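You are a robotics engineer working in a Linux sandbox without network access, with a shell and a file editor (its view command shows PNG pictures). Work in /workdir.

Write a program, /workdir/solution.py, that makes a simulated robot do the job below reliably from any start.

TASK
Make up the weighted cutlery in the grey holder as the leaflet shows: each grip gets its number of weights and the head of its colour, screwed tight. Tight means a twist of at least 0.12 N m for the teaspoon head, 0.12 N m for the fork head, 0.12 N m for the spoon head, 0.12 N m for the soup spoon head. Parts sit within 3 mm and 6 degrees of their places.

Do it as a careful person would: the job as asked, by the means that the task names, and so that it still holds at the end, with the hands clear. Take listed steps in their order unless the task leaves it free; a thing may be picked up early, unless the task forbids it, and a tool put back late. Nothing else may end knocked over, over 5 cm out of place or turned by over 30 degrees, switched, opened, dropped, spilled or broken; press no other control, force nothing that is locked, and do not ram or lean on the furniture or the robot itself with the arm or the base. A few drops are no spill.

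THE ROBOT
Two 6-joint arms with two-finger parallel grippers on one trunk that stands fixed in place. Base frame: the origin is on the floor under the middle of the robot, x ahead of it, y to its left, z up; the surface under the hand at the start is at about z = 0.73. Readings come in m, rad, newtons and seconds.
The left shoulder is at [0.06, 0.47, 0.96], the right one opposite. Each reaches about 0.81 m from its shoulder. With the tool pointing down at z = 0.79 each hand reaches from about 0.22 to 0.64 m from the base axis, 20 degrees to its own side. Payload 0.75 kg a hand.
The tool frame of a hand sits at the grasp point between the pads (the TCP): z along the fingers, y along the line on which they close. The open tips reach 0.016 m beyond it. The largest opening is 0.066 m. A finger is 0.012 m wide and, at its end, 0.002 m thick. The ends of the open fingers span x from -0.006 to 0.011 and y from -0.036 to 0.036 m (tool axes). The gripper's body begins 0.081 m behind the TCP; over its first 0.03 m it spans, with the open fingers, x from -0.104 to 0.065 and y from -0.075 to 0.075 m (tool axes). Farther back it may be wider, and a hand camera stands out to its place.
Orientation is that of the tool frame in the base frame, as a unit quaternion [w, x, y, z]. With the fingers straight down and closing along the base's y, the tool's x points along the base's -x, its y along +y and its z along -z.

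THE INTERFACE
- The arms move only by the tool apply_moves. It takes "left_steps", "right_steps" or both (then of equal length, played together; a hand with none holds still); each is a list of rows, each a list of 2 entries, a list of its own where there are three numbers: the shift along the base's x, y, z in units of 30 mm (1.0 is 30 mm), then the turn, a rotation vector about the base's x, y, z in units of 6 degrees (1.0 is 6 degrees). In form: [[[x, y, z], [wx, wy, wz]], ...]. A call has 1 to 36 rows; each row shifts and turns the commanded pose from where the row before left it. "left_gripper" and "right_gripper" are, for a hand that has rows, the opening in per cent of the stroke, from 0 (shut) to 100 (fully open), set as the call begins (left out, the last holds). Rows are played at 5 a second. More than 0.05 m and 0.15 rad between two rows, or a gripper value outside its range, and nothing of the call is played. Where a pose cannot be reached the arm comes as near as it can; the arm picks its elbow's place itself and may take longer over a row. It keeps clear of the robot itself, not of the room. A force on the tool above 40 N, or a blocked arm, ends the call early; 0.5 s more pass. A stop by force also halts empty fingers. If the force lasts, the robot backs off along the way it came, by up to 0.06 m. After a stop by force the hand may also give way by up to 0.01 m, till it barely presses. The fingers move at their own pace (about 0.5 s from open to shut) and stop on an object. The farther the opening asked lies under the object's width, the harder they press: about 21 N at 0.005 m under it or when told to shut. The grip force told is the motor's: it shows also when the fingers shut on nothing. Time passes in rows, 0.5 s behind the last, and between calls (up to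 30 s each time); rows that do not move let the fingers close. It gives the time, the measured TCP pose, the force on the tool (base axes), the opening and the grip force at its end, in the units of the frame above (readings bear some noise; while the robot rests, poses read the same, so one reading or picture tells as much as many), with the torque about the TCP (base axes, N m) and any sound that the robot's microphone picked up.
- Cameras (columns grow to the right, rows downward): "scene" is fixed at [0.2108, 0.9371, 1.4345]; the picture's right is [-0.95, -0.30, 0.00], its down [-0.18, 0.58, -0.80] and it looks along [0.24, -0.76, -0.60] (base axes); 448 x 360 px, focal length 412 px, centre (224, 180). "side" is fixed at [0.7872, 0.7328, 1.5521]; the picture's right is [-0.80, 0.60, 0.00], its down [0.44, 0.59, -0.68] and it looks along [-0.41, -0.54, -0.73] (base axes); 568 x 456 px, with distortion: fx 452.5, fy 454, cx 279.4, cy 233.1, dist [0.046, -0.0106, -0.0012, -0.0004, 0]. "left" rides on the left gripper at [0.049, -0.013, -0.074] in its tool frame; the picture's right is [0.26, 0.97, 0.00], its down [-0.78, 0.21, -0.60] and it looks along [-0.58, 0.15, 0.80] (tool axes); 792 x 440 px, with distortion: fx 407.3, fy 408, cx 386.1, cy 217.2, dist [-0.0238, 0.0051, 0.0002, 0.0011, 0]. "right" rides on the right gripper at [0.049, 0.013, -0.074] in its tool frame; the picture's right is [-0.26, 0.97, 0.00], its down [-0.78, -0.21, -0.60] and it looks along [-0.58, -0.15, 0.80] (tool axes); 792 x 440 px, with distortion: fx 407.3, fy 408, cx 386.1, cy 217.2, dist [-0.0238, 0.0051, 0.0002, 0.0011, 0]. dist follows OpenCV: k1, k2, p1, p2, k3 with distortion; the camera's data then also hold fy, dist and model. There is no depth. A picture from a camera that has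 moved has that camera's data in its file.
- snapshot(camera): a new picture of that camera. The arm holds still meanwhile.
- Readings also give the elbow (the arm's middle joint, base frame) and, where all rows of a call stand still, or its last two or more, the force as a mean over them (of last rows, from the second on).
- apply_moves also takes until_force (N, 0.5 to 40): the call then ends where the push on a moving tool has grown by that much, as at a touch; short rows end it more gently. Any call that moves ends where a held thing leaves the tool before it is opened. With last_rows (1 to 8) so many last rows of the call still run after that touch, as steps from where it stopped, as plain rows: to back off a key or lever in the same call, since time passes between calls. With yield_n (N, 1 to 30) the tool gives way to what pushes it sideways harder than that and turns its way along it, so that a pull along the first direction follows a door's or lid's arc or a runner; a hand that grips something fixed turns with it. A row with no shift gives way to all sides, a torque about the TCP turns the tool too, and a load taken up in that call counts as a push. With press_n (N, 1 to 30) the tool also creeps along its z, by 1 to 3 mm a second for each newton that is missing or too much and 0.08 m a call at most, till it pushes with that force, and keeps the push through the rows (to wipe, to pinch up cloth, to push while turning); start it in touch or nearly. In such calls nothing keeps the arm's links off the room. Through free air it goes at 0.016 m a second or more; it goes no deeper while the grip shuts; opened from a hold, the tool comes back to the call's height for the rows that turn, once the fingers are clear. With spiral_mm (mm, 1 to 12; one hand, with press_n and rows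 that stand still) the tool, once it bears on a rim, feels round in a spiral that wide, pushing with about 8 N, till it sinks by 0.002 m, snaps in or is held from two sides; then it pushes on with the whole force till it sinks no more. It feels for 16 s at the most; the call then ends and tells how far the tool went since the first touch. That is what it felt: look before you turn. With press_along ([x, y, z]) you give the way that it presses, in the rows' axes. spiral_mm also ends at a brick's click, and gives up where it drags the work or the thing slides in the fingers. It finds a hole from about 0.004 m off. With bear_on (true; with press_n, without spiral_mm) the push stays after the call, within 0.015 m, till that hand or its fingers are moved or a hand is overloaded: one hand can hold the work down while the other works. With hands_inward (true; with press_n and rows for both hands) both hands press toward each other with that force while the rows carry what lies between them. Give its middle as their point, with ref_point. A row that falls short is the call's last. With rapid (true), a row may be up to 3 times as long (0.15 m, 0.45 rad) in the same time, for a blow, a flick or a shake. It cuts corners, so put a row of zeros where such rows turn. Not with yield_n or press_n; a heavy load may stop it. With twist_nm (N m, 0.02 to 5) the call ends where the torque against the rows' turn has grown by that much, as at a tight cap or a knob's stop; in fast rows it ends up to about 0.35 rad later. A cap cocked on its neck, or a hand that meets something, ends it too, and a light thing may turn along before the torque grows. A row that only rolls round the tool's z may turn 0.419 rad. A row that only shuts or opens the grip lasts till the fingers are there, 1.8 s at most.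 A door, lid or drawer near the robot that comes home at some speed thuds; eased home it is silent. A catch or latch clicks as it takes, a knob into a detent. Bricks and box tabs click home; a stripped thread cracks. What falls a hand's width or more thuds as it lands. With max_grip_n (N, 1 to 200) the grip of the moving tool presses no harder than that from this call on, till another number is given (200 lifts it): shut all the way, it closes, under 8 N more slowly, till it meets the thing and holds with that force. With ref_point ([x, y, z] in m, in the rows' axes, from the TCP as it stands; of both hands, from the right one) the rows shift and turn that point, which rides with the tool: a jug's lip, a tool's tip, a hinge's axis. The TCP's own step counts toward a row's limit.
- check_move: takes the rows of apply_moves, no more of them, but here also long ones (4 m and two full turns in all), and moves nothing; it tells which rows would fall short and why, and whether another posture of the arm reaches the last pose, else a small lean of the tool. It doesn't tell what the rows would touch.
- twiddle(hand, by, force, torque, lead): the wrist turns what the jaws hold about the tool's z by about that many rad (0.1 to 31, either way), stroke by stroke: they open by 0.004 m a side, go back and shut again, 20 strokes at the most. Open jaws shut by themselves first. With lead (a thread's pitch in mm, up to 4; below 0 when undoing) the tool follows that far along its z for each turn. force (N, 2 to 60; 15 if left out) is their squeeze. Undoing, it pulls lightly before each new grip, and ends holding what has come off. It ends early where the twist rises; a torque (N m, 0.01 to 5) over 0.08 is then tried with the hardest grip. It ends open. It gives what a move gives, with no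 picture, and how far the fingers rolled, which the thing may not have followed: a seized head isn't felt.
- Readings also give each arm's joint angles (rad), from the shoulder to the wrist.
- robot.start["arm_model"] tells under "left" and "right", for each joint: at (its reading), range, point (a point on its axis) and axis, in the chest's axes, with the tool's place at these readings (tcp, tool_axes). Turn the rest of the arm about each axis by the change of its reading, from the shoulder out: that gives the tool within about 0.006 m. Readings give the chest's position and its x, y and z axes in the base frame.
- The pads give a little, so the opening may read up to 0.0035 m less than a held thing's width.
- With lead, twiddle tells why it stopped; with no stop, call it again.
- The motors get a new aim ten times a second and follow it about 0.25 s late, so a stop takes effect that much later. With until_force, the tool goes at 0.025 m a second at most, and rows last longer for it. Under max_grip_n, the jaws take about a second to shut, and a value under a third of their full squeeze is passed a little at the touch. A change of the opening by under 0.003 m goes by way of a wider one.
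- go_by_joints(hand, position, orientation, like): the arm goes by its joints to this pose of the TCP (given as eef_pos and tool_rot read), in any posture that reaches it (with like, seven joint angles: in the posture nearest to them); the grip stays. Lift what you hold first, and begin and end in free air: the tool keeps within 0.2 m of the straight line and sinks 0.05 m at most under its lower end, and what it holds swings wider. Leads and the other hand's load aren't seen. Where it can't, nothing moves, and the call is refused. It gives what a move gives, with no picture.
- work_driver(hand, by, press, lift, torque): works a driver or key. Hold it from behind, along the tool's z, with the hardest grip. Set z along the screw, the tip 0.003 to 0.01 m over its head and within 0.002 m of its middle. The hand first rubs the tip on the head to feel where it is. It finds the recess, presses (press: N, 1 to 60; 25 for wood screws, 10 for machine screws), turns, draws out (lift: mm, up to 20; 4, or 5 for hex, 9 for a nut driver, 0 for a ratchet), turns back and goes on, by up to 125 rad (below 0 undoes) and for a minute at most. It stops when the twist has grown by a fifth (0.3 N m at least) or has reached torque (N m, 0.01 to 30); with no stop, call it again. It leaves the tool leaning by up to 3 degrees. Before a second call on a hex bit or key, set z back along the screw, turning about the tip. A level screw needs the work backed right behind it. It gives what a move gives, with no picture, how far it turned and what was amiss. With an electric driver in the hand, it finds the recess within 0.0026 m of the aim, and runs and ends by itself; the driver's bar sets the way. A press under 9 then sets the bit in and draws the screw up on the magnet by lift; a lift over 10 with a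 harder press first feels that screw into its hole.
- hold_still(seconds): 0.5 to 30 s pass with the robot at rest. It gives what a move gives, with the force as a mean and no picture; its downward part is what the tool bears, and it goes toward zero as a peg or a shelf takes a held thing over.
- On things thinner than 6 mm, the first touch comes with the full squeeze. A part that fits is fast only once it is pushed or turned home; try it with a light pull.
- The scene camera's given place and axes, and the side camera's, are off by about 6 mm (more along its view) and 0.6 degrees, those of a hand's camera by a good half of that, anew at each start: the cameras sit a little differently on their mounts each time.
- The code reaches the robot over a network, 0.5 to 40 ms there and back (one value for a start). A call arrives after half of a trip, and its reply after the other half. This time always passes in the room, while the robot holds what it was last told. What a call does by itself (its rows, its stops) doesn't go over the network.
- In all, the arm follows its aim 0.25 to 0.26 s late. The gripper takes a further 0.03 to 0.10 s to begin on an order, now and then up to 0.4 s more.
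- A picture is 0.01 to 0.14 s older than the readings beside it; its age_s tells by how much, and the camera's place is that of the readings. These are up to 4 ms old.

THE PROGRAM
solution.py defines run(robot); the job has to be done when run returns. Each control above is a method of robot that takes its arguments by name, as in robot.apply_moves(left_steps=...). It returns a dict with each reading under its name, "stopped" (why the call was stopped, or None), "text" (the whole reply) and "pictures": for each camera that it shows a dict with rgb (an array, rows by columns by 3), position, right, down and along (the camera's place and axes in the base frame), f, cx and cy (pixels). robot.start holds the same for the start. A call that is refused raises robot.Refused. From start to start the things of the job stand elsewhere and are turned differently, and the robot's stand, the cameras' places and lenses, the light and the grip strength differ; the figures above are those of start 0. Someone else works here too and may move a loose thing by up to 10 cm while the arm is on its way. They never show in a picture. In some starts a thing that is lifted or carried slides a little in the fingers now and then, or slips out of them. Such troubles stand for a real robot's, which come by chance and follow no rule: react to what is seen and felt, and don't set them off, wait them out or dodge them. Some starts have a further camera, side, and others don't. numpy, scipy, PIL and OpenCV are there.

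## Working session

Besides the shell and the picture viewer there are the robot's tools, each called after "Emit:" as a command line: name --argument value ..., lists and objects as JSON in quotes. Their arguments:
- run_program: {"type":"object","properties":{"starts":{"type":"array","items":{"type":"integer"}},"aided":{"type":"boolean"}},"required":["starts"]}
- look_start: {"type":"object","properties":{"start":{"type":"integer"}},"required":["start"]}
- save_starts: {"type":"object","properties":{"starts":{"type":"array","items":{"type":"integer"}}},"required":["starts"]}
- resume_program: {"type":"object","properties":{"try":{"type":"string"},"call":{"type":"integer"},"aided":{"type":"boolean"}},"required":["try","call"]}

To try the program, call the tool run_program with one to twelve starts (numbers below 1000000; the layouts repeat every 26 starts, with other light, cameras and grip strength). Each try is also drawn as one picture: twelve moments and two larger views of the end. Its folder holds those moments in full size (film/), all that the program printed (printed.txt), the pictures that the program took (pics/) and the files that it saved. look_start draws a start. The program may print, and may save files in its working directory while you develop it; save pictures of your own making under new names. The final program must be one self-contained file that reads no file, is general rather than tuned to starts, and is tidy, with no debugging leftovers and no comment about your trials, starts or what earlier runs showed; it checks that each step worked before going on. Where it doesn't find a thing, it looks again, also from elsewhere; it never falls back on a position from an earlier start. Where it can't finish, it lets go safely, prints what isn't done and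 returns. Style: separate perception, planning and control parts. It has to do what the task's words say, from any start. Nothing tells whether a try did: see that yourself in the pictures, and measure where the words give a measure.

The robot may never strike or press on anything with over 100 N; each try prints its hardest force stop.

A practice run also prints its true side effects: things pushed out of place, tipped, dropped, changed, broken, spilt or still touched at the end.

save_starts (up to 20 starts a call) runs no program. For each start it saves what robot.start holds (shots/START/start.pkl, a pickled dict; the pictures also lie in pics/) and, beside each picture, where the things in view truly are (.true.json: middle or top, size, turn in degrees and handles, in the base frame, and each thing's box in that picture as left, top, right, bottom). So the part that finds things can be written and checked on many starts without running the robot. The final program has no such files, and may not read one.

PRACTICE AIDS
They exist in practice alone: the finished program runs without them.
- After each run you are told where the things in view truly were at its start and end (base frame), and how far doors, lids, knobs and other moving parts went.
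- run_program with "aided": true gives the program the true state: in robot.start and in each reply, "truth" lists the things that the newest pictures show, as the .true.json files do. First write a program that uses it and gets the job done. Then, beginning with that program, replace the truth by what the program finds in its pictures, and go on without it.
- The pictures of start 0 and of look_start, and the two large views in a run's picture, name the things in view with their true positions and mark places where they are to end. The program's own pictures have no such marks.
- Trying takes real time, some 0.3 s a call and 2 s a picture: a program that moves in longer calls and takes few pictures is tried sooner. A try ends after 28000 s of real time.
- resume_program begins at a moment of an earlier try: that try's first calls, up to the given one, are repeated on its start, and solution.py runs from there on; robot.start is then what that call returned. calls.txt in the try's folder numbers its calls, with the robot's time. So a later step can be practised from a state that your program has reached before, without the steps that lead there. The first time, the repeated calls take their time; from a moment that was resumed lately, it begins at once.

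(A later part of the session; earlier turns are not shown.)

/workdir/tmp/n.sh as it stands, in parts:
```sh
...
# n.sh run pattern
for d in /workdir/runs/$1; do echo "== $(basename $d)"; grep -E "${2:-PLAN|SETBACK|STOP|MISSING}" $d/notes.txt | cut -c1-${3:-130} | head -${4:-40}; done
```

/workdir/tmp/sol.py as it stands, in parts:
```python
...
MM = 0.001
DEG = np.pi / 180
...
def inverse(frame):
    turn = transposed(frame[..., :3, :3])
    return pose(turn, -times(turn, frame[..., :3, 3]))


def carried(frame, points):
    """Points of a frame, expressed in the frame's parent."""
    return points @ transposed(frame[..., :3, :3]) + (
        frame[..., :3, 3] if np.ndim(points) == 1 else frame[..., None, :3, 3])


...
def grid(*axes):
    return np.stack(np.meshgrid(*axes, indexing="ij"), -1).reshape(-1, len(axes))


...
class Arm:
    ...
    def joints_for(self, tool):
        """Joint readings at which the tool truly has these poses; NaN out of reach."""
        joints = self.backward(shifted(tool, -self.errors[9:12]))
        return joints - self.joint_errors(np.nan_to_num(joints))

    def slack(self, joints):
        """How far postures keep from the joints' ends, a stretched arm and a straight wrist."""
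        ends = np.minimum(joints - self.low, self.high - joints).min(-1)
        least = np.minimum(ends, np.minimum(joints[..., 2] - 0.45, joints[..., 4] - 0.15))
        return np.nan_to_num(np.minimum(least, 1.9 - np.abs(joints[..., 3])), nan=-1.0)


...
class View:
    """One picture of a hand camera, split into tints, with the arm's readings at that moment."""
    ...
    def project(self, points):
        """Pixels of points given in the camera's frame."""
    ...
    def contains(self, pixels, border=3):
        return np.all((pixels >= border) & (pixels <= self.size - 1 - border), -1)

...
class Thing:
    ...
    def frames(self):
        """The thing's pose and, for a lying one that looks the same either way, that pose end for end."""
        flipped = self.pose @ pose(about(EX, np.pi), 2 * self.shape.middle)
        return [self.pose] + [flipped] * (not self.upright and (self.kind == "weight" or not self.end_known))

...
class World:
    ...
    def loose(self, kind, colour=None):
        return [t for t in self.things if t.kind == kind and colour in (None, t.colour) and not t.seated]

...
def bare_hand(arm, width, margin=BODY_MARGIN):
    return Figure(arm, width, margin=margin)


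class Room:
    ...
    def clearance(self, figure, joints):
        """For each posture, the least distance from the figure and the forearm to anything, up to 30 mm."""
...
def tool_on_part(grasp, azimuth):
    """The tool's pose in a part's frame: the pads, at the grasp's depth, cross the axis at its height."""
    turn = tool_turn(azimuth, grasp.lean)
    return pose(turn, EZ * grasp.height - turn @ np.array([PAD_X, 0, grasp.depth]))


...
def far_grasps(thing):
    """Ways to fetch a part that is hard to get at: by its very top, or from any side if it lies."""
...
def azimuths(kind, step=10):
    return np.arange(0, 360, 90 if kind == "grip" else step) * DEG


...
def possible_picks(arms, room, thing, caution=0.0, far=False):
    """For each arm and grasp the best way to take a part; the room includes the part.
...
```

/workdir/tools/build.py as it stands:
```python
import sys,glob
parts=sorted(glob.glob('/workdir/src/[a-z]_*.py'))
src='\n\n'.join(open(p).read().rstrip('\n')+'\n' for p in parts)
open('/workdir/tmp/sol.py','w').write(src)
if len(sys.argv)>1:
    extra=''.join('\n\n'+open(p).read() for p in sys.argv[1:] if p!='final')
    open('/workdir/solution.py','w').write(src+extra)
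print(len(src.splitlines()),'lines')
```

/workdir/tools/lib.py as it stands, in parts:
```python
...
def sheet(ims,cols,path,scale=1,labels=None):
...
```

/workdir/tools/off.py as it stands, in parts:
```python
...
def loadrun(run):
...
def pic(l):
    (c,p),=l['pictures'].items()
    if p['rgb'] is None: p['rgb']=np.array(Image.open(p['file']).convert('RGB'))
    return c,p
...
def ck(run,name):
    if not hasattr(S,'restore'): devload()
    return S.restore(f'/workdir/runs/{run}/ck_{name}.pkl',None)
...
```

Emit:
run_program --starts '[3,5,23,2,11,20,0,1]' --aided true

```text
start 3: the program ran to its end; ended at 1999 s after 991 calls; force stops 0; side effects: none; picture: runs/023_start3/film.png
truly, at the start (base frame, m): cutlery grip middle [0.476, 0.356, 0.784], turned 144.0 degrees; grip weight middle [0.631, 0.047, 0.74], turned 121.0 degrees; cutlery grip middle [0.57, 0.423, 0.784], turned -64.0 degrees; grip weight middle [0.601, 0.1, 0.74], turned 133.0 degrees; grip weight middle [0.314, -0.223, 0.74], turned -137.0 degrees; cutlery grip middle [0.609, -0.02, 0.784], turned -164.0 degrees; grip weight middle [0.39, 0.056, 0.74], turned -2.0 degrees; grip weight middle [0.271, -0.208, 0.74], turned -46.0 degrees; grip weight middle [0.579, 0.31, 0.74], turned -85.0 degrees; cutlery grip middle [0.556, 0.239, 0.784], turned -24.0 degrees; grip weight middle [0.347, 0.107, 0.74], turned -17.0 degrees; grip weight middle [0.618, 0.23, 0.74], turned 168.0 degrees; grip weight middle [0.422, -0.1, 0.74], turned -77.0 degrees; grip weight middle [0.231, 0.269, 0.74], turned 118.0 degrees; teaspoon head middle [0.358, -0.133, 0.781], turned 46.0 degrees; fork head middle [0.594, -0.136, 0.799], turned -103.0 degrees
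truly, at the end (base frame, m): cutlery grip middle [0.47, 0.174, 0.792], turned 178.0 degrees; grip weight middle [0.47, -0.023, 0.754], turned 139.0 degrees; cutlery grip middle [0.47, 0.108, 0.792], turned -92.0 degrees; grip weight middle [0.469, 0.042, 0.774], turned 121.0 degrees; grip weight middle [0.47, -0.024, 0.814], turned 164.0 degrees; cutlery grip middle [0.47, 0.042, 0.792], turned -93.0 degrees; grip weight middle [0.47, 0.041, 0.794], turned -86.0 degrees; grip weight middle [0.47, -0.024, 0.794], turned -140.0 degrees; cutlery grip middle [0.47, -0.024, 0.792], turned -92.0 degrees; grip weight middle [0.471, 0.108, 0.774], turned -172.0 degrees; grip weight middle [0.47, -0.024, 0.774], turned -33.0 degrees; grip weight middle [0.47, 0.108, 0.754], turned -102.0 degrees; teaspoon head middle [0.47, 0.174, 0.883], turned 165.0 degrees; fork head middle [0.47, 0.108, 0.894], turned -162.0 degrees; spoon head middle [0.47, 0.042, 0.892], turned 136.0 degrees; soup spoon head middle [0.47, -0.024, 0.888], turned -86.0 degrees
Done.
real 3471 cpu 146 mem 220 setbacks 6

start 5: the program ran to its end; ended at 1742 s after 881 calls; force stops 0; side effects: none; picture: runs/023_start5/film.png
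truly, at the start (base frame, m): cutlery grip middle [0.45, 0.23, 0.784], turned 82.0 degrees; grip weight middle [0.444, -0.237, 0.74], turned -51.0 degrees; cutlery grip middle [0.443, 0.312, 0.784], turned -126.0 degrees; grip weight middle [0.27, 0.078, 0.74], turned -176.0 degrees; grip weight middle [0.669, -0.131, 0.74], turned -46.0 degrees; cutlery grip middle [0.603, 0.079, 0.784], turned -126.0 degrees; grip weight middle [0.73, 0.347, 0.74], turned -86.0 degrees; grip weight middle [0.586, -0.023, 0.74], turned -66.0 degrees; grip weight middle [0.354, 0.065, 0.74], turned -166.0 degrees; cutlery grip middle [0.35, 0.305, 0.784], turned -117.0 degrees; grip weight middle [0.433, -0.051, 0.74], turned -22.0 degrees; grip weight middle [0.574, 0.326, 0.74], turned 32.0 degrees; grip weight middle [0.586, 0.028, 0.74], turned 12.0 degrees; grip weight middle [0.581, 0.199, 0.74], turned 75.0 degrees; teaspoon head middle [0.666, 0.048, 0.781], turned -11.0 degrees; fork head middle [0.524, -0.221, 0.799], turned -86.0 degrees
truly, at the end (base frame, m): cutlery grip middle [0.52, 0.124, 0.792], turned -2.0 degrees; grip weight middle [0.52, -0.073, 0.814], turned -97.0 degrees; cutlery grip middle [0.52, 0.058, 0.792], turned -91.0 degrees; grip weight middle [0.519, -0.009, 0.754], turned 133.0 degrees; grip weight middle [0.52, -0.073, 0.794], turned 12.0 degrees; cutlery grip middle [0.52, -0.008, 0.792], turned 90.0 degrees; grip weight middle [0.52, 0.124, 0.754], turned -148.0 degrees; grip weight middle [0.519, -0.074, 0.774], turned -61.0 degrees; grip weight middle [0.519, -0.009, 0.774], turned -148.0 degrees; cutlery grip middle [0.52, -0.074, 0.792], turned 180.0 degrees; grip weight middle [0.52, -0.074, 0.754], turned 18.0 degrees; grip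 weight middle [0.519, 0.057, 0.754], turned -63.0 degrees; grip weight middle [0.519, -0.008, 0.794], turned -56.0 degrees; grip weight middle [0.52, 0.058, 0.774], turned 73.0 degrees; teaspoon head middle [0.52, 0.124, 0.883], turned 154.0 degrees; fork head middle [0.52, 0.058, 0.894], turned 33.0 degrees
Done.
real 3150 cpu 110 mem 214 setbacks 0

start 23: the program ran to its end; ended at 2147 s after 1031 calls; force stops 0; side effects: none; picture: runs/023_start23/film.png
truly, at the start (base frame, m): cutlery grip middle [0.614, 0.119, 0.784], turned -155.0 degrees; grip weight middle [0.523, -0.213, 0.74], turned -90.0 degrees; cutlery grip middle [0.631, 0.27, 0.784], turned -5.0 degrees; grip weight middle [0.412, 0.069, 0.74], turned -69.0 degrees; cutlery grip middle [0.679, 0.516, 0.784], turned -177.0 degrees; grip weight middle [0.37, 0.323, 0.74], turned 20.0 degrees; grip weight middle [0.525, -0.132, 0.74], turned -138.0 degrees; grip weight middle [0.529, 0.484, 0.74], turned -142.0 degrees; cutlery grip middle [0.37, 0.128, 0.784], turned 99.0 degrees; grip weight middle [0.424, 0.133, 0.74], turned -156.0 degrees; grip weight middle [0.426, 0.203, 0.74], turned 54.0 degrees; grip weight middle [0.419, 0.012, 0.74], turned 56.0 degrees; grip weight middle [0.724, 0.413, 0.74], turned -159.0 degrees; teaspoon head middle [0.3, -0.155, 0.781], turned -180.0 degrees; fork head middle [0.641, -0.092, 0.799], turned -101.0 degrees; spoon head middle [0.495, -0.259, 0.741], turned 73.0 degrees
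truly, at the end (base frame, m): cutlery grip middle [0.52, 0.174, 0.792], turned -93.0 degrees; cutlery grip middle [0.52, 0.108, 0.792], turned -3.0 degrees; cutlery grip middle [0.519, 0.041, 0.792], turned 90.0 degrees; grip weight middle [0.52, 0.107, 0.774], turned -32.0 degrees; grip weight middle [0.52, -0.024, 0.794], turned -126.0 degrees; grip weight middle [0.521, 0.174, 0.754], turned -150.0 degrees; cutlery grip middle [0.52, -0.024, 0.792], turned -2.0 degrees; grip weight middle [0.52, 0.042, 0.774], turned -136.0 degrees; grip weight middle [0.52, 0.042, 0.754], turned 40.0 degrees; grip weight middle [0.52, -0.023, 0.774], turned 112.0 degrees; grip weight middle [0.521, 0.108, 0.754], turned 178.0 degrees; teaspoon head middle [0.52, 0.174, 0.883], turned 108.0 degrees; fork head middle [0.52, 0.108, 0.894], turned -93.0 degrees; spoon head middle [0.519, 0.041, 0.892], turned -66.0 degrees; soup spoon head middle [0.52, -0.024, 0.888], turned 119.0 degrees
Done.
real 3555 cpu 108 mem 214 setbacks 3

start 2: the program ran to its end; ended at 966 s after 489 calls; force stops 0; side effects: none; picture: runs/023_start2/film.png
truly, at the start (base frame, m): cutlery grip middle [0.406, 0.216, 0.784], turned -126.0 degrees; grip weight middle [0.42, -0.095, 0.74], turned 137.0 degrees; cutlery grip middle [0.494, 0.286, 0.784], turned 40.0 degrees; grip weight middle [0.601, 0.011, 0.74], turned -40.0 degrees; grip weight middle [0.58, -0.072, 0.74], turned 71.0 degrees; cutlery grip middle [0.504, 0.35, 0.784], turned 10.0 degrees; grip weight middle [0.639, 0.309, 0.74], turned -49.0 degrees; grip weight middle [0.743, -0.413, 0.74], turned -120.0 degrees; grip weight middle [0.375, 0.124, 0.74], turned -160.0 degrees; cutlery grip middle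 [0.601, 0.065, 0.784], turned 109.0 degrees; grip weight middle [0.339, -0.124, 0.74], turned 68.0 degrees; grip weight middle [0.563, 0.12, 0.74], turned 11.0 degrees; grip weight middle [0.368, -0.24, 0.74], turned -124.0 degrees; grip weight middle [0.437, 0.046, 0.74], turned -29.0 degrees; teaspoon head middle [0.517, -0.211, 0.781], turned -88.0 degrees; fork head middle [0.591, -0.143, 0.799], turned -93.0 degrees
truly, at the end (base frame, m): cutlery grip middle [0.52, 0.124, 0.792], turned -90.0 degrees; grip weight middle [0.52, -0.008, 0.794], turned -9.0 degrees; cutlery grip middle [0.52, 0.058, 0.792], turned 90.0 degrees; grip weight middle [0.252, -0.045, 0.738], turned -157.0 degrees; grip weight middle [0.519, -0.007, 0.774], turned 144.0 degrees; cutlery grip middle [0.52, -0.008, 0.792], turned -90.0 degrees; grip weight middle [0.521, 0.123, 0.754], turned -35.0 degrees; grip weight middle [0.52, -0.074, 0.794], turned -40.0 degrees; grip weight middle [0.521, 0.058, 0.754], turned -157.0 degrees; cutlery grip middle [0.52, -0.074, 0.792], turned -90.0 degrees; grip weight middle [0.52, -0.074, 0.754], turned 21.0 degrees; grip weight middle [0.52, -0.007, 0.754], turned -61.0 degrees; grip weight middle [0.521, -0.075, 0.774], turned 82.0 degrees; grip weight middle [0.519, 0.058, 0.774], turned -5.0 degrees; teaspoon head middle [0.517, -0.211, 0.781], turned -88.0 degrees; fork head middle [0.591, -0.143, 0.799], turned -93.0 degrees
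Stopped: there is no way to bring a weight
Not done: the red grip has 3 of 4 weights; the yellow head is not screwed tight; the green head is not screwed tight; the blue head is not screwed tight; the red head is not screwed tight
real 1701 cpu 173 mem 219 setbacks 13

start 11: the program ran to its end; ended at 1744 s after 844 calls; force stops 0; side effects: none; picture: runs/023_start11/film.png
truly, at the start (base frame, m): cutlery grip middle [0.581, -0.022, 0.784], turned -34.0 degrees; grip weight middle [0.338, -0.052, 0.74], turned 52.0 degrees; cutlery grip middle [0.482, 0.19, 0.784], turned -166.0 degrees; grip weight middle [0.553, 0.13, 0.74], turned -90.0 degrees; grip weight middle [0.378, -0.323, 0.74], turned -176.0 degrees; cutlery grip middle [0.579, 0.483, 0.784], turned 32.0 degrees; grip weight middle [0.529, 0.082, 0.74], turned -92.0 degrees; grip weight middle [0.331, -0.491, 0.74], turned 61.0 degrees; grip weight middle [0.447, 0.439, 0.74], turned -29.0 degrees; cutlery grip middle [0.622, 0.309, 0.784], turned 146.0 degrees; grip weight middle [0.351, 0.056, 0.74], turned 18.0 degrees; grip weight middle [0.38, -0.101, 0.74], turned 72.0 degrees; grip weight middle [0.525, -0.065, 0.74], turned 12.0 degrees; grip weight middle [0.347, 0.005, 0.74], turned 25.0 degrees; teaspoon head middle [0.565, -0.413, 0.781], turned -116.0 degrees; fork head middle [0.562, -0.121, 0.799], turned -107.0 degrees
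truly, at the end (base frame, m): cutlery grip middle [0.47, 0.074, 0.792], turned -2.0 degrees; grip weight middle [0.47, -0.125, 0.754], turned 12.0 degrees; cutlery grip middle [0.47, 0.008, 0.792], turned 178.0 degrees; grip weight middle [0.47, 0.008, 0.754], turned -139.0 degrees; grip weight middle [0.469, -0.124, 0.794], turned -171.0 degrees; cutlery grip middle [0.469, -0.058, 0.792], turned 0.0 degrees; grip weight middle [0.47, 0.008, 0.774], turned -80.0 degrees; grip weight middle [0.469, -0.124, 0.814], turned 50.0 degrees; grip weight middle [0.47, 0.074, 0.754], turned -104.0 degrees; cutlery grip middle [0.47, -0.124, 0.792], turned -1.0 degrees; grip weight middle [0.469, -0.059, 0.754], turned -18.0 degrees; grip weight middle [0.47, -0.124, 0.774], turned 58.0 degrees; grip weight middle [0.469, -0.058, 0.774], turned 50.0 degrees; grip weight middle [0.469, -0.059, 0.794], turned -32.0 degrees; teaspoon head middle [0.47, 0.074, 0.883], turned 69.0 degrees; fork head middle [0.47, 0.008, 0.894], turned 180.0 degrees
Done.
real 2978 cpu 117 mem 225 setbacks 0

start 20: the program ran to its end; ended at 1905 s after 976 calls; force stops 0; side effects: none; picture: runs/023_start20/film.png
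truly, at the start (base frame, m): cutlery grip middle [0.484, 0.376, 0.784], turned -109.0 degrees; grip weight middle [0.536, -0.251, 0.74], turned 173.0 degrees; cutlery grip middle [0.593, 0.391, 0.784], turned -15.0 degrees; grip weight middle [0.63, 0.081, 0.74], turned 102.0 degrees; grip weight middle [0.402, 0.03, 0.74], turned -18.0 degrees; cutlery grip middle [0.613, 0.203, 0.784], turned 75.0 degrees; grip weight middle [0.587, 0.084, 0.74], turned -78.0 degrees; grip weight middle [0.456, -0.126, 0.74], turned -79.0 degrees; grip weight middle [0.388, 0.445, 0.74], turned 160.0 degrees; cutlery grip middle [0.493, 0.213, 0.784], turned -8.0 degrees; grip weight middle [0.436, -0.079, 0.74], turned 10.0 degrees; grip weight middle [0.727, 0.327, 0.74], turned -153.0 degrees; grip weight middle [0.323, -0.34, 0.74], turned 132.0 degrees; grip weight middle [0.58, -0.001, 0.74], turned -15.0 degrees; teaspoon head middle [0.597, -0.418, 0.781], turned 133.0 degrees; fork head middle [0.589, -0.169, 0.799], turned -79.0 degrees
truly, at the end (base frame, m): cutlery grip middle [0.52, 0.124, 0.792], turned -93.0 degrees; grip weight middle [0.52, -0.074, 0.794], turned 36.0 degrees; cutlery grip middle [0.52, 0.058, 0.792], turned 0.0 degrees; grip weight middle [0.52, -0.007, 0.774], turned 57.0 degrees; grip weight middle [0.519, -0.008, 0.754], turned 54.0 degrees; cutlery grip middle [0.52, -0.008, 0.792], turned 89.0 degrees; grip weight middle [0.52, 0.058, 0.774], turned -55.0 degrees; grip weight middle [0.52, -0.075, 0.754], turned -69.0 degrees; grip weight middle [0.52, 0.124, 0.754], turned -127.0 degrees; cutlery grip middle [0.52, -0.074, 0.792], turned 178.0 degrees; grip weight middle [0.52, -0.007, 0.794], turned 12.0 degrees; grip weight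 middle [0.52, 0.058, 0.754], turned 160.0 degrees; grip weight middle [0.52, -0.074, 0.814], turned -130.0 degrees; grip weight middle [0.52, -0.074, 0.774], turned -105.0 degrees; teaspoon head middle [0.52, 0.124, 0.883], turned -130.0 degrees; fork head middle [0.52, 0.058, 0.894], turned -100.0 degrees
Done.
real 3174 cpu 117 mem 214 setbacks 3

start 0: the program ran to its end; ended at 1840 s after 916 calls; force stops 0; side effects: none; picture: runs/023_start0/film.png
truly, at the start (base frame, m): cutlery grip middle [0.384, 0.183, 0.784], turned -23.0 degrees; grip weight middle [0.443, -0.228, 0.74], turned -121.0 degrees; cutlery grip middle [0.412, 0.318, 0.784], turned -119.0 degrees; grip weight middle [0.543, 0.236, 0.74], turned 174.0 degrees; grip weight middle [0.664, -0.188, 0.74], turned 42.0 degrees; cutlery grip middle [0.367, 0.127, 0.784], turned 34.0 degrees; grip weight middle [0.318, 0.426, 0.74], turned -53.0 degrees; grip weight middle [0.388, -0.041, 0.74], turned -118.0 degrees; grip weight middle [0.472, 0.529, 0.74], turned 69.0 degrees; cutlery grip middle [0.657, 0.439, 0.784], turned -129.0 degrees; grip weight middle [0.576, -0.228, 0.74], turned 152.0 degrees; grip weight middle [0.579, 0.275, 0.74], turned 40.0 degrees; grip weight middle [0.278, -0.163, 0.74], turned 180.0 degrees; grip weight middle [0.583, 0.157, 0.74], turned 173.0 degrees; teaspoon head middle [0.356, 0.03, 0.781], turned -52.0 degrees; fork head middle [0.561, 0.035, 0.799], turned -84.0 degrees
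truly, at the end (base frame, m): cutlery grip middle [0.47, 0.224, 0.792], turned 88.0 degrees; grip weight middle [0.469, 0.026, 0.814], turned -61.0 degrees; cutlery grip middle [0.47, 0.158, 0.792], turned 178.0 degrees; grip weight middle [0.47, 0.092, 0.754], turned -153.0 degrees; grip weight middle [0.469, 0.026, 0.774], turned 72.0 degrees; cutlery grip middle [0.47, 0.092, 0.792], turned -1.0 degrees; grip weight middle [0.47, 0.158, 0.754], turned -76.0 degrees; grip weight middle [0.471, 0.091, 0.794], turned -178.0 degrees; grip weight middle [0.469, 0.225, 0.754], turned 54.0 degrees; cutlery grip middle [0.47, 0.026, 0.792], turned 178.0 degrees; grip weight middle [0.469, 0.026, 0.794], turned -169.0 degrees; grip weight middle [0.47, 0.159, 0.774], turned -7.0 degrees; grip weight middle [0.471, 0.092, 0.774], turned 131.0 degrees; teaspoon head middle [0.47, 0.224, 0.883], turned -153.0 degrees; fork head middle [0.47, 0.158, 0.894], turned 154.0 degrees; spoon head middle [0.47, 0.092, 0.892], turned -51.0 degrees
Done.
real 3167 cpu 117 mem 224 setbacks 4

start 1: the program ran to its end; ended at 1678 s after 837 calls; force stops 0; side effects: none; picture: runs/023_start1/film.png
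truly, at the start (base frame, m): cutlery grip middle [0.43, 0.33, 0.784], turned 118.0 degrees; grip weight middle [0.683, -0.28, 0.74], turned -88.0 degrees; cutlery grip middle [0.347, 0.186, 0.784], turned -10.0 degrees; grip weight middle [0.575, 0.088, 0.74], turned 152.0 degrees; grip weight middle [0.456, -0.213, 0.74], turned -68.0 degrees; cutlery grip middle [0.397, 0.059, 0.784], turned -133.0 degrees; grip weight middle [0.481, 0.282, 0.74], turned -14.0 degrees; grip weight middle [0.442, -0.418, 0.74], turned -167.0 degrees; grip weight middle [0.522, 0.16, 0.74], turned 100.0 degrees; cutlery grip middle [0.455, 0.034, 0.784], turned -41.0 degrees; grip weight middle [0.401, -0.018, 0.74], turned 16.0 degrees; grip weight middle [0.639, 0.205, 0.74], turned -143.0 degrees; grip weight middle [0.586, -0.169, 0.74], turned -162.0 degrees; grip weight middle [0.638, 0.402, 0.74], turned -55.0 degrees; teaspoon head middle [0.398, -0.187, 0.781], turned -124.0 degrees; fork head middle [0.634, -0.252, 0.799], turned -90.0 degrees
truly, at the end (base frame, m): cutlery grip middle [0.52, 0.024, 0.792], turned -1.0 degrees; grip weight middle [0.521, -0.174, 0.814], turned -104.0 degrees; cutlery grip middle [0.52, -0.042, 0.792], turned 0.0 degrees; grip weight middle [0.52, -0.107, 0.774], turned 165.0 degrees; grip weight middle [0.52, -0.173, 0.754], turned 146.0 degrees; cutlery grip middle [0.52, -0.108, 0.792], turned 178.0 degrees; grip weight middle [0.52, -0.043, 0.754], turned -177.0 degrees; grip weight middle [0.521, -0.174, 0.774], turned -126.0 degrees; grip weight middle [0.52, -0.107, 0.754], turned 33.0 degrees; cutlery grip middle [0.52, -0.174, 0.792], turned -92.0 degrees; grip weight middle [0.52, -0.107, 0.794], turned -35.0 degrees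; grip weight middle [0.52, -0.043, 0.774], turned 166.0 degrees; grip weight middle [0.521, -0.174, 0.794], turned 100.0 degrees; grip weight middle [0.52, 0.024, 0.754], turned -64.0 degrees; teaspoon head middle [0.52, 0.024, 0.883], turned 14.0 degrees; fork head middle [0.52, -0.042, 0.894], turned -62.0 degrees
Done.
real 2926 cpu 105 mem 235 setbacks 3
```

```bash
cd /workdir; grep -H "SETBACK\|STOP\|MISSING\|REFUSED" runs/023_*/notes.txt | grep -v "torque grew" | sed 's/runs\/023_//; s/\/notes.txt//; s/; the commanded.*//' | cut -c1-130 | uniq; grep -h "\] shows" runs/023_*/notes.txt | awk '{printf "%s/%.2f ", $3,$4}'; echo; grep -H "\] gap" runs/023_*/notes.txt | sed 's/runs\/023_//; s/\/notes.txt//' | awk -F'[: ]' '{printf "%s%s%s ", ($1!=p?"\n"$1" ":""), $4, ($5=="True"?"T":""); p=$1}'
```

```text
start0:[40] SETBACK things have shifted by the green head None
start0:[278] SETBACK the brass weight is not where it was [ 0.39 -0.05  0.74]
start0:[571] SETBACK things have shifted by the blue head None
start0:[828] SETBACK things have shifted by the yellow head None
start1:[576] SETBACK the yellow head can't be brought to its place as it is held None
start1:[592] SETBACK things have shifted by the yellow head None
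start1:[698] SETBACK things have shifted by the red head None
start2:[46] STOP stopped in row 17 (right hand): the held thing left the tool
start2:[47] SETBACK the arm was stopped on its way [ 0.39 -0.    0.89]
start2:[327] SETBACK the brass weight has slipped [ 0.27 -0.06  0.78]
start2:[328] STOP stopped in row 2 (left hand): the held thing left the tool
start2:[329] SETBACK the arm was stopped on its way [ 0.27 -0.06  0.78]
start2:[344] SETBACK the brass weight has slipped [ 0.42 -0.09  0.78]
start2:[345] STOP stopped in row 1 (right hand): the held thing left the tool
start2:[346] SETBACK the arm was stopped on its way [ 0.42 -0.09  0.78]
start2:[440] SETBACK there is no way to bring a weight [ 0.26 -0.04  0.74]
start2:[446] SETBACK there is no way to bring a weight [ 0.26 -0.04  0.74]
start2:[452] SETBACK there is no way to bring a weight [ 0.26 -0.04  0.74]
start2:[458] SETBACK there is no way to bring a weight [ 0.26 -0.04  0.74]
start2:[464] SETBACK there is no way to bring a weight [ 0.26 -0.04  0.74]
start2:[470] SETBACK there is no way to bring a weight [ 0.26 -0.04  0.74]
start2:[476] SETBACK there is no way to bring a weight [ 0.26 -0.04  0.74]
start2:[482] SETBACK there is no way to bring a weight [ 0.26 -0.04  0.74]
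start20:[232] SETBACK the brass weight is not where it was [0.72 0.32 0.74]
start20:[718] SETBACK things have shifted by the green head None
start20:[866] SETBACK things have shifted by the yellow head None
start23:[498] SETBACK the yellow head can't be brought to its place as it is held None
start23:[512] SETBACK things have shifted by the yellow head None
start23:[714] SETBACK the blue head is not where it was left [0.52 0.05 0.86]
start3:[63] SETBACK the red head is not where it was left [ 0.33 -0.02  0.75]
start3:[384] SETBACK the brass weight has slipped [ 0.31 -0.22  0.78]
start3:[725] SETBACK the green head has slipped [0.33 0.   0.79]
start3:[732] SETBACK there is no way to bring the green head [0.32 0.05 0.75]
start3:[872] STOP stopped in row 4 (left hand): the held thing left the tool
start3:[873] SETBACK the hand was stopped [ 0.35 -0.13  0.79]
start3:[905] SETBACK things have shifted by the yellow head None
3/0.00 3286/0.00 3576/0.00 3557/0.00 3439/0.00 3837/0.00 3959/0.00 3639/0.00 3569/0.00 3457/0.00 442/0.00 3696/0.00 3937/0.00 3888/0.00 3895/0.00 3648/0.00 2458/0.00 2541/0.00 4027/0.00 3850/0.00 117/0.00 3656/0.00 3711/0.00 4094/0.00 3736/0.00 3738/0.00 3091/0.00 3693/0.00 3300/0.00 3166/0.02 638/0.00 3435/0.00 3400/0.00 4255/0.00 4153/0.00 2820/0.00 3712/0.00 4126/0.00 3358/0.00 211/0.00 3752/0.00 3686/0.00 3714/0.00 3796/0.00 3721/0.00 3450/0.00 3568/0.00 3700/0.00 3411/0.00 139/0.00 3694/0.00 3347/0.00 3527/0.00 3579/0.00 3602/0.00 3747/0.00 3708/0.00 3792/0.00 3611/0.00 0/0.00 3136/0.00 3457/0.00 3302/0.00 3253/0.00 3148/0.00 3413/0.00 3252/0.00 3134/0.00 3238/0.00 1075/0.00 3746/0.00 3739/0.00 3678/0.00 3776/0.00 3891/0.00 3549/0.00 3437/0.00 3687/0.00 3305/0.00 

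start0 6.409 0.4071T 6.182 0.7264T 7.261 0.1584T 7.029 1.056T 
start1 6.269 0.5112T 6.208 1.531T 6.897 0.7395T 6.861 0.8488T 
start11 6.345 0.7339T 6.553 1.004T 6.335 0.616T 6.364 0.6687T 
start20 6.469 0.646T 6.381 0.6803T 6.385 0.4428T 6.872 0.7904T 
start23 7.415 0.5778T 6.748 1.08 0.9734T 7.009 0.4056T 6.405 0.9246T 
start3 6.689 1.099T 6.347 0.7937T 6.438 0.1138T 6.763 1.24T 
start5 6.285 0.4413T 7.091 1.057T 6.446 0.6178T 6.76 0.7012T 
```

```bash
cd /workdir && sed -n '/^\[3[0-4][0-9]\]/p;/^\[4[0-9]\]/p' runs/023_start2/notes.txt | cut -c1-150 | head -40; grep CHECKPOINT runs/023_start2/notes.txt | tail -1; cat > tmp/t16.py <<'E'
from off import *
job=ck('023_start2','weight_red3')[0]
w=job.world; t=w.loose('weight')[0]; print(t.pose, t.middle)
room=job.room
for far in (False,True):
    P=list(possible_picks(job.arms,room,t,0.0,far)); print(far,len(P),[(p.arm.hand,round(p.grasp.lean/DEG),round(p.score,2)) for p in P][:20])
for arm in job.arms:
  for g in far_grasps(t):
    for f in t.frames():
        tools=f@tool_on_part(g,azimuths('weight',3)); j=arm.joints_for(tools); sl=arm.slack(j); ok=sl>0
        if ok.any():
            c=room.clearance(bare_hand(arm,g.opening,1*MM),j[ok]); 
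            if c.max()>-0.003: print(arm.hand,round(g.lean/DEG),ok.sum(),round(c.max()*1000,1),round(sl[ok][c.argmax()],2), tools[ok][c.argmax()][:3,2])
E
./py tmp/t16.py
```

```text
[40] arrive [ 0.15  0.28 -0.01  1.13  0.43  2.72]
[42] pick brass weight [-0.04  0.54 -0.19  0.39 -0.64 -0.53] width 0.0147
[44] held [ 0.06  1.46 -0.03 -0.33 -0.05 -0.23]
[46] STOP stopped in row 17 (right hand): the held thing left the tool; the commanded pose is now the measured one
[47] SETBACK the arm was stopped on its way [ 0.39 -0.    0.89]
[301] arrive [ 0.25 -0.1   0.01  0.71 -0.17  4.69]
[304] pick brass weight [ 0.39 -0.24 -0.13 -0.09  1.87  0.38] width 0.0148
[306] held None
[310] held None
[310] anchor [ 0.15  0.09 -0.28  0.27 -0.   -0.05] [-0.02 -0.    0.   -0.06 -0.08  0.26]
[311] arrive [ 0.31  0.43 -0.05  0.15 -0.96 11.83]
[313] in 0.3616 0.2022 2 [ 0.3   0.08 -1.8 ] [-0.72  0.1   0.42] [-3.3, -5.5, 2.3]
[314] open []
[316] shows 4153 0
[316] CHECKPOINT weight_blue2
[316] PLAN brass weight [ 0.27 -0.06] left lean 30 direct
[322] arrive [ 0.43 -0.03  0.05 -1.84 -0.72 -2.06]
[326] pick brass weight [ 0.36 -1.42 -1.03  1.11 -0.26 -0.96] width 0.0147
[327] SETBACK the brass weight has slipped [ 0.27 -0.06  0.78]
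[328] STOP stopped in row 2 (left hand): the held thing left the tool; the commanded pose is now the measured one
[329] SETBACK the arm was stopped on its way [ 0.27 -0.06  0.78]
[337] PLAN brass weight [ 0.43 -0.09] right lean 30 direct
[341] arrive [-0.34 -0.5   0.24 -1.31 -1.09 -0.86]
[343] pick brass weight [ 0.12 -0.24 -0.51 -0.41  0.6  -0.2 ] width 0.0146
[344] SETBACK the brass weight has slipped [ 0.42 -0.09  0.78]
[345] STOP stopped in row 1 (right hand): the held thing left the tool; the commanded pose is now the measured one
[346] SETBACK the arm was stopped on its way [ 0.42 -0.09  0.78]
[440] CHECKPOINT weight_red3
[[ 0.01 -0.92 -0.4   0.26]
 [ 0.   -0.4   0.92 -0.05]
 [-1.   -0.01 -0.    0.74]
 [ 0.    0.    0.    1.  ]] [ 0.26 -0.04  0.74]
False 0 []
True 0 []
left -96 23 -1.9 0.14 [-0.13  0.05 -0.99]
left -88 35 -2.3 0.27 [-0.12 -0.09 -0.99]
left -88 26 -2.3 0.04 [-0.15 -0.03 -0.99]
left -80 9 -2.9 0.01 [-0.21  0.1  -0.97]
left 80 6 -1.3 0.01 [-0.11  0.14 -0.98]
left 88 27 -1.8 0.19 [-0.1  -0.01 -0.99]
left 96 22 -2.6 0.03 [-0.18  0.03 -0.98]
left 96 37 -2.6 0.3 [-0.1  -0.16 -0.98]
right -128 27 -0.5 0.47 [-0.24  0.56 -0.79]
right -120 26 -0.6 0.42 [-0.19  0.46 -0.87]
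right -112 23 -0.9 0.43 [-0.14  0.34 -0.93]
right -104 26 -1.4 0.53 [-0.14  0.2  -0.97]
right -96 29 -1.9 0.48 [-0.13  0.05 -0.99]
right -88 33 -2.3 0.4 [-0.12 -0.09 -0.99]
right -88 31 -2.3 0.43 [-0.15 -0.03 -0.99]
right -80 28 -2.0 0.49 [-0.16  0.12 -0.98]
right -72 23 -1.6 0.54 [-0.16  0.26 -0.95]
right -64 26 -1.2 0.42 [-0.17  0.4  -0.9 ]
right -56 27 -1.4 0.44 [-0.22  0.51 -0.83]
right -48 28 -1.4 0.52 [-0.26  0.61 -0.74]
right -40 29 -1.3 0.45 [-0.3   0.7  -0.64]
right -32 30 -1.8 0.38 [-0.36  0.77 -0.53]
right 48 29 -0.4 0.52 [-0.26  0.61 -0.74]
right 56 27 -0.6 0.44 [-0.22  0.51 -0.83]
right 64 26 -0.5 0.42 [-0.17  0.4  -0.9 ]
right 72 24 -0.7 0.46 [-0.12  0.28 -0.95]
right 80 26 -1.3 0.52 [-0.11  0.14 -0.98]
right 88 30 -1.8 0.46 [-0.1  -0.01 -0.99]
right 96 29 -2.6 0.44 [-0.18  0.03 -0.98]
right 96 37 -2.6 0.39 [-0.1  -0.16 -0.98]
right 104 26 -2.3 0.5 [-0.18  0.18 -0.97]
right 112 24 -1.8 0.51 [-0.19  0.32 -0.93]
right 120 25 -1.3 0.42 [-0.19  0.46 -0.87]
right 128 27 -1.5 0.47 [-0.24  0.56 -0.79]
```

```bash
cd /workdir && ls runs/023_start2/film | head -20; grep -n "PLATFORM" -r tmp/*.py tools/*.py | head
```

```text
00_0s.png
01_29s.png
02_67s.png
03_120s.png
04_157s.png
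05_222s.png
06_318s.png
07_399s.png
08_494s.png
09_613s.png
10_801s.png
11_966s.png
tmp/sol.py:1094:PLATFORM_FRONT, PLATFORM_TOP = 0.19, 0.84
tmp/sol.py:1204:        fixed = np.minimum(np.minimum(z - TABLE_Z, np.maximum(x - PLATFORM_FRONT, z - PLATFORM_TOP)),
```

View /workdir/runs/023_start2/film.png

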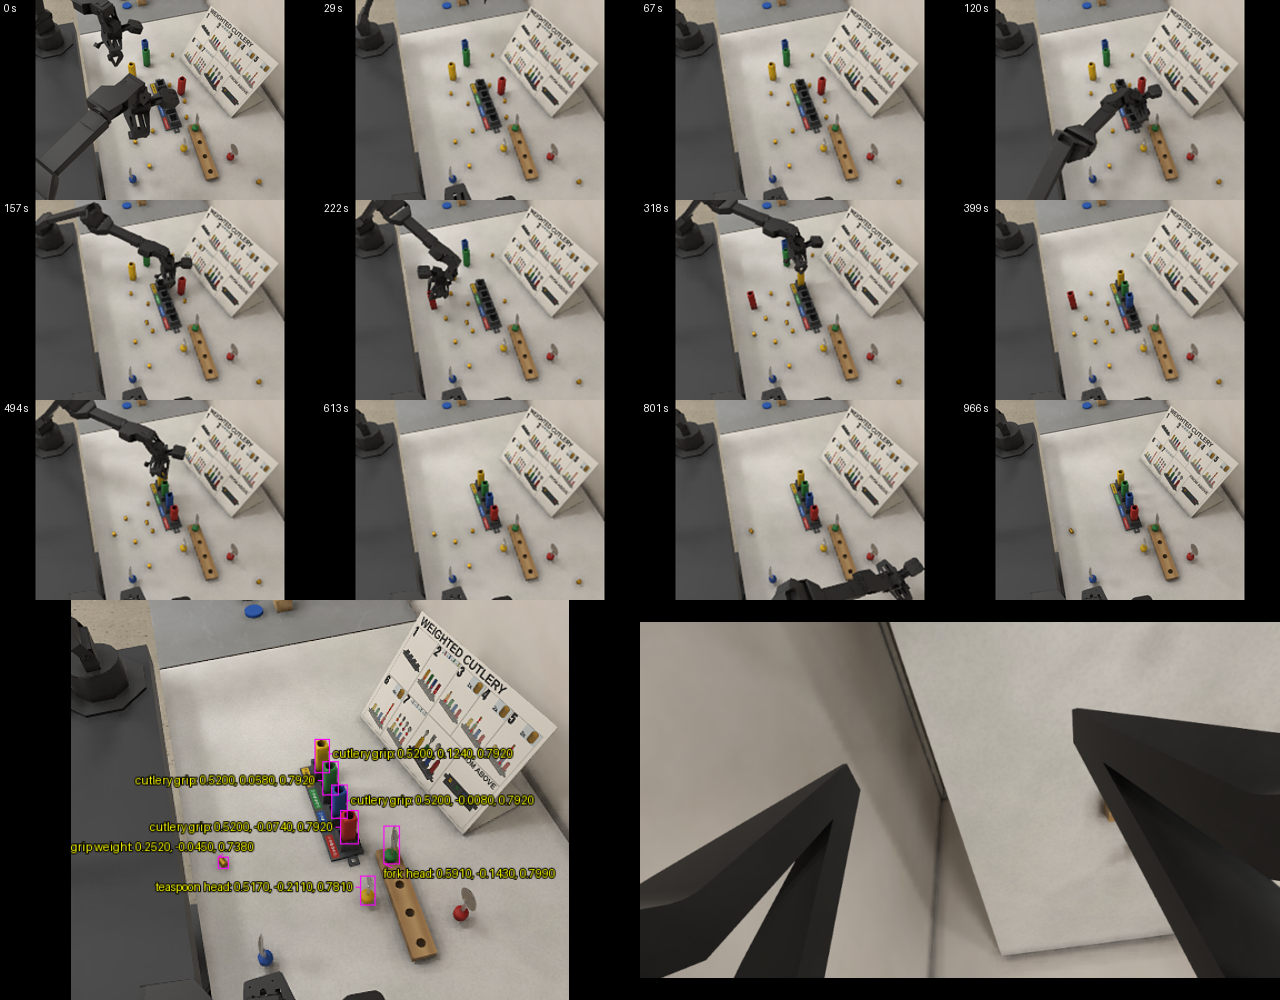

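```bash
cd /workdir && cat > tmp/t17.py <<'E'
from off import *
job=ck('023_start2','weight_red3')[0]
L,X=loadrun('023_start2'); arms={a.hand:a for a in job.arms}; ims=[];cs=[]
for i in list(range(441,490))+list(range(1,36)):
    if i<len(L) and L[i]['call']=='snapshot':
        c,p=pic(L[i]); v=View(arms[c],L[i],p); im=v.rgb.copy(); n=0
        for (x,z),col in (((0.19,0.84),(255,0,255)),((0.19,0.73),(0,255,255)),((0.15,0.84),(255,255,0)),((0.15,0.80),(255,0,0))):
            P=carried(inverse(v.camera),grid([x],np.arange(-0.6,0.6,0.01),[z])); px=v.project(P); ok=v.contains(px)&(P[:,2]>0.05)&(np.linalg.norm(P[:,:2],axis=1)<1.3*P[:,2]); n+=ok.sum()
            for a in px[ok]: cv2.circle(im,tuple(a.astype(int)),2,col,-1)
        if n>80: ims.append(im); cs.append(i)
print(cs); k=np.linspace(0,len(ims)-1,4).astype(int)
sheet([ims[j] for j in k],2,'/workdir/tmp/v.png',0.9,[cs[j] for j in k])
E
./py tmp/t17.py
```

```text
[442, 444, 446, 448, 450, 452, 454, 456, 458, 460, 462, 464, 466, 468, 470, 472, 474, 476, 478, 480, 482, 484, 486, 488, 5, 9, 13, 16, 20, 22, 30, 35]
```

View /workdir/tmp/v.png

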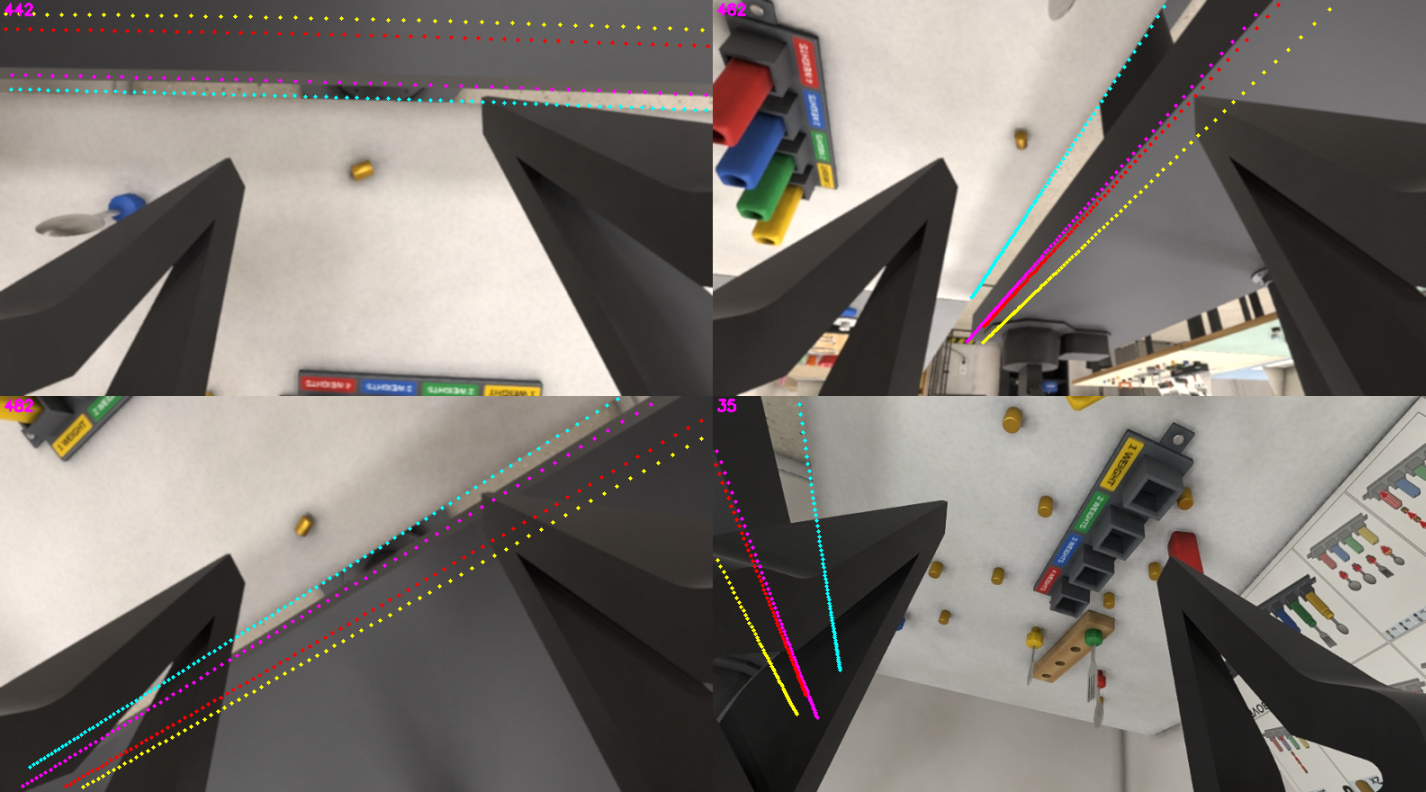

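```bash
cd /workdir && p(){ awk -v a=$2 -v b=$3 '{n=substr($1,2)+0; if(n>=a&&n<=b)print}' runs/$1/notes.txt | grep -v "  shut\|  stroke\|torque grew" | cut -c1-150; echo; }; p 023_start23 485 535; p 023_start23 690 760; p 023_start3 35 100; p 023_start1 560 600
```

```text
[488] gap 0.5778 True
[488] CHECKPOINT head_green
[488] PLAN yellow head [ 0.3  -0.15] right lean 42 [0.37 0.06]
[494] arrive [ 0.27 -0.8  -0.15  2.06 -0.01 -0.03]
[496] pick yellow head [ 0.48 -0.18 -0.23  0.13  0.76  1.85] width 0.0265
[498] held None
[498] SETBACK the yellow head can't be brought to its place as it is held None
[502] held [ 0.17  1.62 -0.2   1.15  0.26 -1.95]
[503] arrive [-0.46  0.43 -0.32 -0.06 -0.94  2.72]
[504] in 2.243 0.9734 0 [ 0.06 -0.92  0.97] [-0.28  0.24 -0.27] [0.0, 1.1, 3.4]
[505] open []
[507] confirm yellow head True [-0.95  1.02  0.   -1.    0.04  1.48]
[507] PLAN yellow head [0.33 0.1 ] left lean 51 direct
[512] SETBACK things have shifted by the yellow head None
[512] PLAN yellow head [0.33 0.1 ] left lean 49 direct
[515] arrive [-0.03 -0.24 -0.42  0.32  0.91  3.12]
[518] pick yellow head [ 0.09  0.45  0.56 -0.47  0.03 -0.54] width 0.0266
[520] held [-0.33 -0.74  0.13 -0.52  0.18  0.24]
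[524] held [-0.28  0.1  -0.04  0.    0.02 -0.09]
[524] anchor [-0.05 -0.2  -0.23 -0.2   0.01  0.01] [ 0.08  0.02 -0.05  0.61  0.08  0.04]
[525] arrive [ 0.31  0.09  0.05  0.17  0.62 14.51]
[530] in 0.5138 1.364 8 [ 0.09  1.73 -6.64] [-0.06  1.56  1.24] [-4.1, 0.9, 8.5]
[534] down [-0.11  0.02  0.31  1.28 -0.03  1.38] [-4.7, 2.1, 11.4]

[690] pick blue head [ 1.6  -0.34 -0.82  2.28  0.5   0.82] width 0.0268
[692] held [ 0.13 -1.59  0.03  0.86 -0.13 -2.08]
[696] held [ 0.15 -0.13  0.1   0.11  0.16 -0.12]
[696] anchor [-0.14  0.04 -0.11 -0.08  0.32 -0.1 ] [-0.02 -0.01 -0.01  0.23 -0.22 -0.09]
[697] arrive [-0.36 -0.22 -0.51  1.79 -1.02 11.36]
[702] in 0.5746 -1.197 8 [ 3.29 -2.45 -9.2 ] [ 0.44  1.71 -0.91] [-9.2, -9.6, 11.6]
[703] down [-0.38 -0.58 -0.87  4.22 -3.14 -0.67] [10.1, 5.3, -1.4]
[705] open []
[714] confirm blue head False [0. 0. 0. 0. 0. 0.]
[714] SETBACK the blue head is not where it was left [0.52 0.05 0.86]
[720] PLAN blue head [ 0.38 -0.03] right lean 16 [ 0.35 -0.12]
[725] arrive [-0.25  0.03  0.13  2.95  0.71 -1.95]
[727] pick blue head [-0.38  1.13  0.13 -0.45 -0.02 -1.59] width 0.0267
[729] held [-0.03  2.34 -0.27 -0.25 -0.08 -1.46]
[733] held [0.   0.14 0.13 0.07 0.   0.07]
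[734] arrive [-0.31  0.71  0.1  -0.41 -0.96  1.65]
[735] in 1.752 0.788 0 [ 0.04 -0.36  0.79] [-0.15  0.55  0.08] [0.5, 0.2, 0.6]
[736] open []
[738] confirm blue head True [ 1.4   0.23 -0.47  1.95 -1.18  1.18]
[738] PLAN blue head [ 0.35 -0.12] right lean 38 direct
[743] arrive [ 0.05  0.38  0.51  0.65 -0.84 -1.81]
[747] pick blue head [ 0.03  0.35  1.1  -0.03 -0.12 -1.5 ] width 0.0268
[749] held [ 0.3  -0.49 -0.43  0.32  0.31 -1.34]
[753] held [ 0.1  -0.64 -0.1  -0.07 -0.03  0.13]
[753] anchor [ 0.12  0.3   0.16  0.56 -0.42 -0.07] [-0.01 -0.01 -0.02  0.16  0.    0.19]
[754] arrive [-0.31  0.44 -0.4   1.17 -1.9   9.91]
[760] in 0.5156 1.05 8 [-0.88 -0.24 -6.95] [-0.83  0.47 -0.68] [-2.8, -4.6, 6.1]

[36] CHECKPOINT survey
[36] PLAN red head [ 0.5  -0.03] left lean 30 [ 0.33 -0.02]
[42] arrive [ 0.3  -0.1   0.16  0.58  0.02  0.46]
[43] pick red head [0.34 0.   0.15 0.58 0.23 0.16] width 0.0066
[45] held None
[49] held None
[50] arrive [ 0.74  0.27  0.3  -0.63  1.45  2.38]
[52] in 1.637 0.6052 0 [ 0.42 -0.9   0.61] [ 0.03 -0.09 -0.14] [1.8, -0.7, 1.6]
[53] open []
[63] confirm red head False [0. 0. 0. 0. 0. 0.]
[63] SETBACK the red head is not where it was left [ 0.33 -0.02  0.75]
[69] PLAN red head [ 0.31 -0.03] left lean 3 [0.33 0.18]
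[75] arrive [ 0.52  0.23 -0.15 -1.3   1.12 -0.14]
[77] pick red head [ 0.3  -0.    0.3  -0.43  0.7  -1.96] width 0.0266
[79] held [-0.03 -1.23  0.54  1.14 -0.27 -1.77]
[83] held [-0.01 -0.05  0.27  0.02 -0.11 -0.05]
[84] arrive [ 0.11 -0.44 -0.2   1.42  0.2   5.16]
[85] in 2.164 0.01097 0 [-0.45  1.77  0.01] [ 0.52 -0.04  0.11] [0.5, 0.6, 6.8]
[86] open []
[88] confirm red head True [-2.08  1.59  0.92  1.37  0.61  1.99]
[88] PLAN yellow grip [0.47 0.36] left lean 10 direct
[93] arrive [ 0.23 -0.25  0.05  1.34  0.33  1.49]
[95] pick yellow grip [ 0.44 -0.33  0.18  1.67 -0.36  0.11] width 0.0271
[97] held [ 0.71 -0.32 -0.34 -0.98 -1.5   0.43]

[566] gap 1.531 True
[566] CHECKPOINT head_blue
[566] PLAN yellow head [ 0.39 -0.19] right lean 60 direct
[571] arrive [ 0.44 -0.03 -0.24  0.24 -1.23  2.02]
[574] pick yellow head [ 0.67  0.71 -0.31 -1.34 -1.6  -1.49] width 0.0263
[576] held [ 0.21 -1.43 -0.38  0.32  0.13 -1.  ]
[576] SETBACK the yellow head can't be brought to its place as it is held None
[581] held [ 0.26 -0.5  -0.23  0.06  0.04 -0.06]
[582] arrive [ 0.08 -0.06  0.14 -0.59 -1.46  5.9 ]
[584] in 0.657 0.143 0 [0.38 1.1  0.14] [ 0.09  1.14 -1.74] [-2.9, -2.7, 2.1]
[585] open []
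[587] confirm yellow head True [-0.67 -0.1   0.01  0.29 -0.06 -0.44]
[587] PLAN yellow head [0.35 0.  ] left lean 42 direct
[592] SETBACK things have shifted by the yellow head None
[592] PLAN yellow head [0.35 0.  ] left lean 40 direct
[595] arrive [ 0.35  0.2   0.4  -0.01 -1.76 -1.08]
[598] pick yellow head [ 0.99  0.19  1.01  0.36  0.75 -1.13] width 0.0267
[600] held [ 0.22 -0.21 -0.24 -0.09 -0.45  0.17]
```

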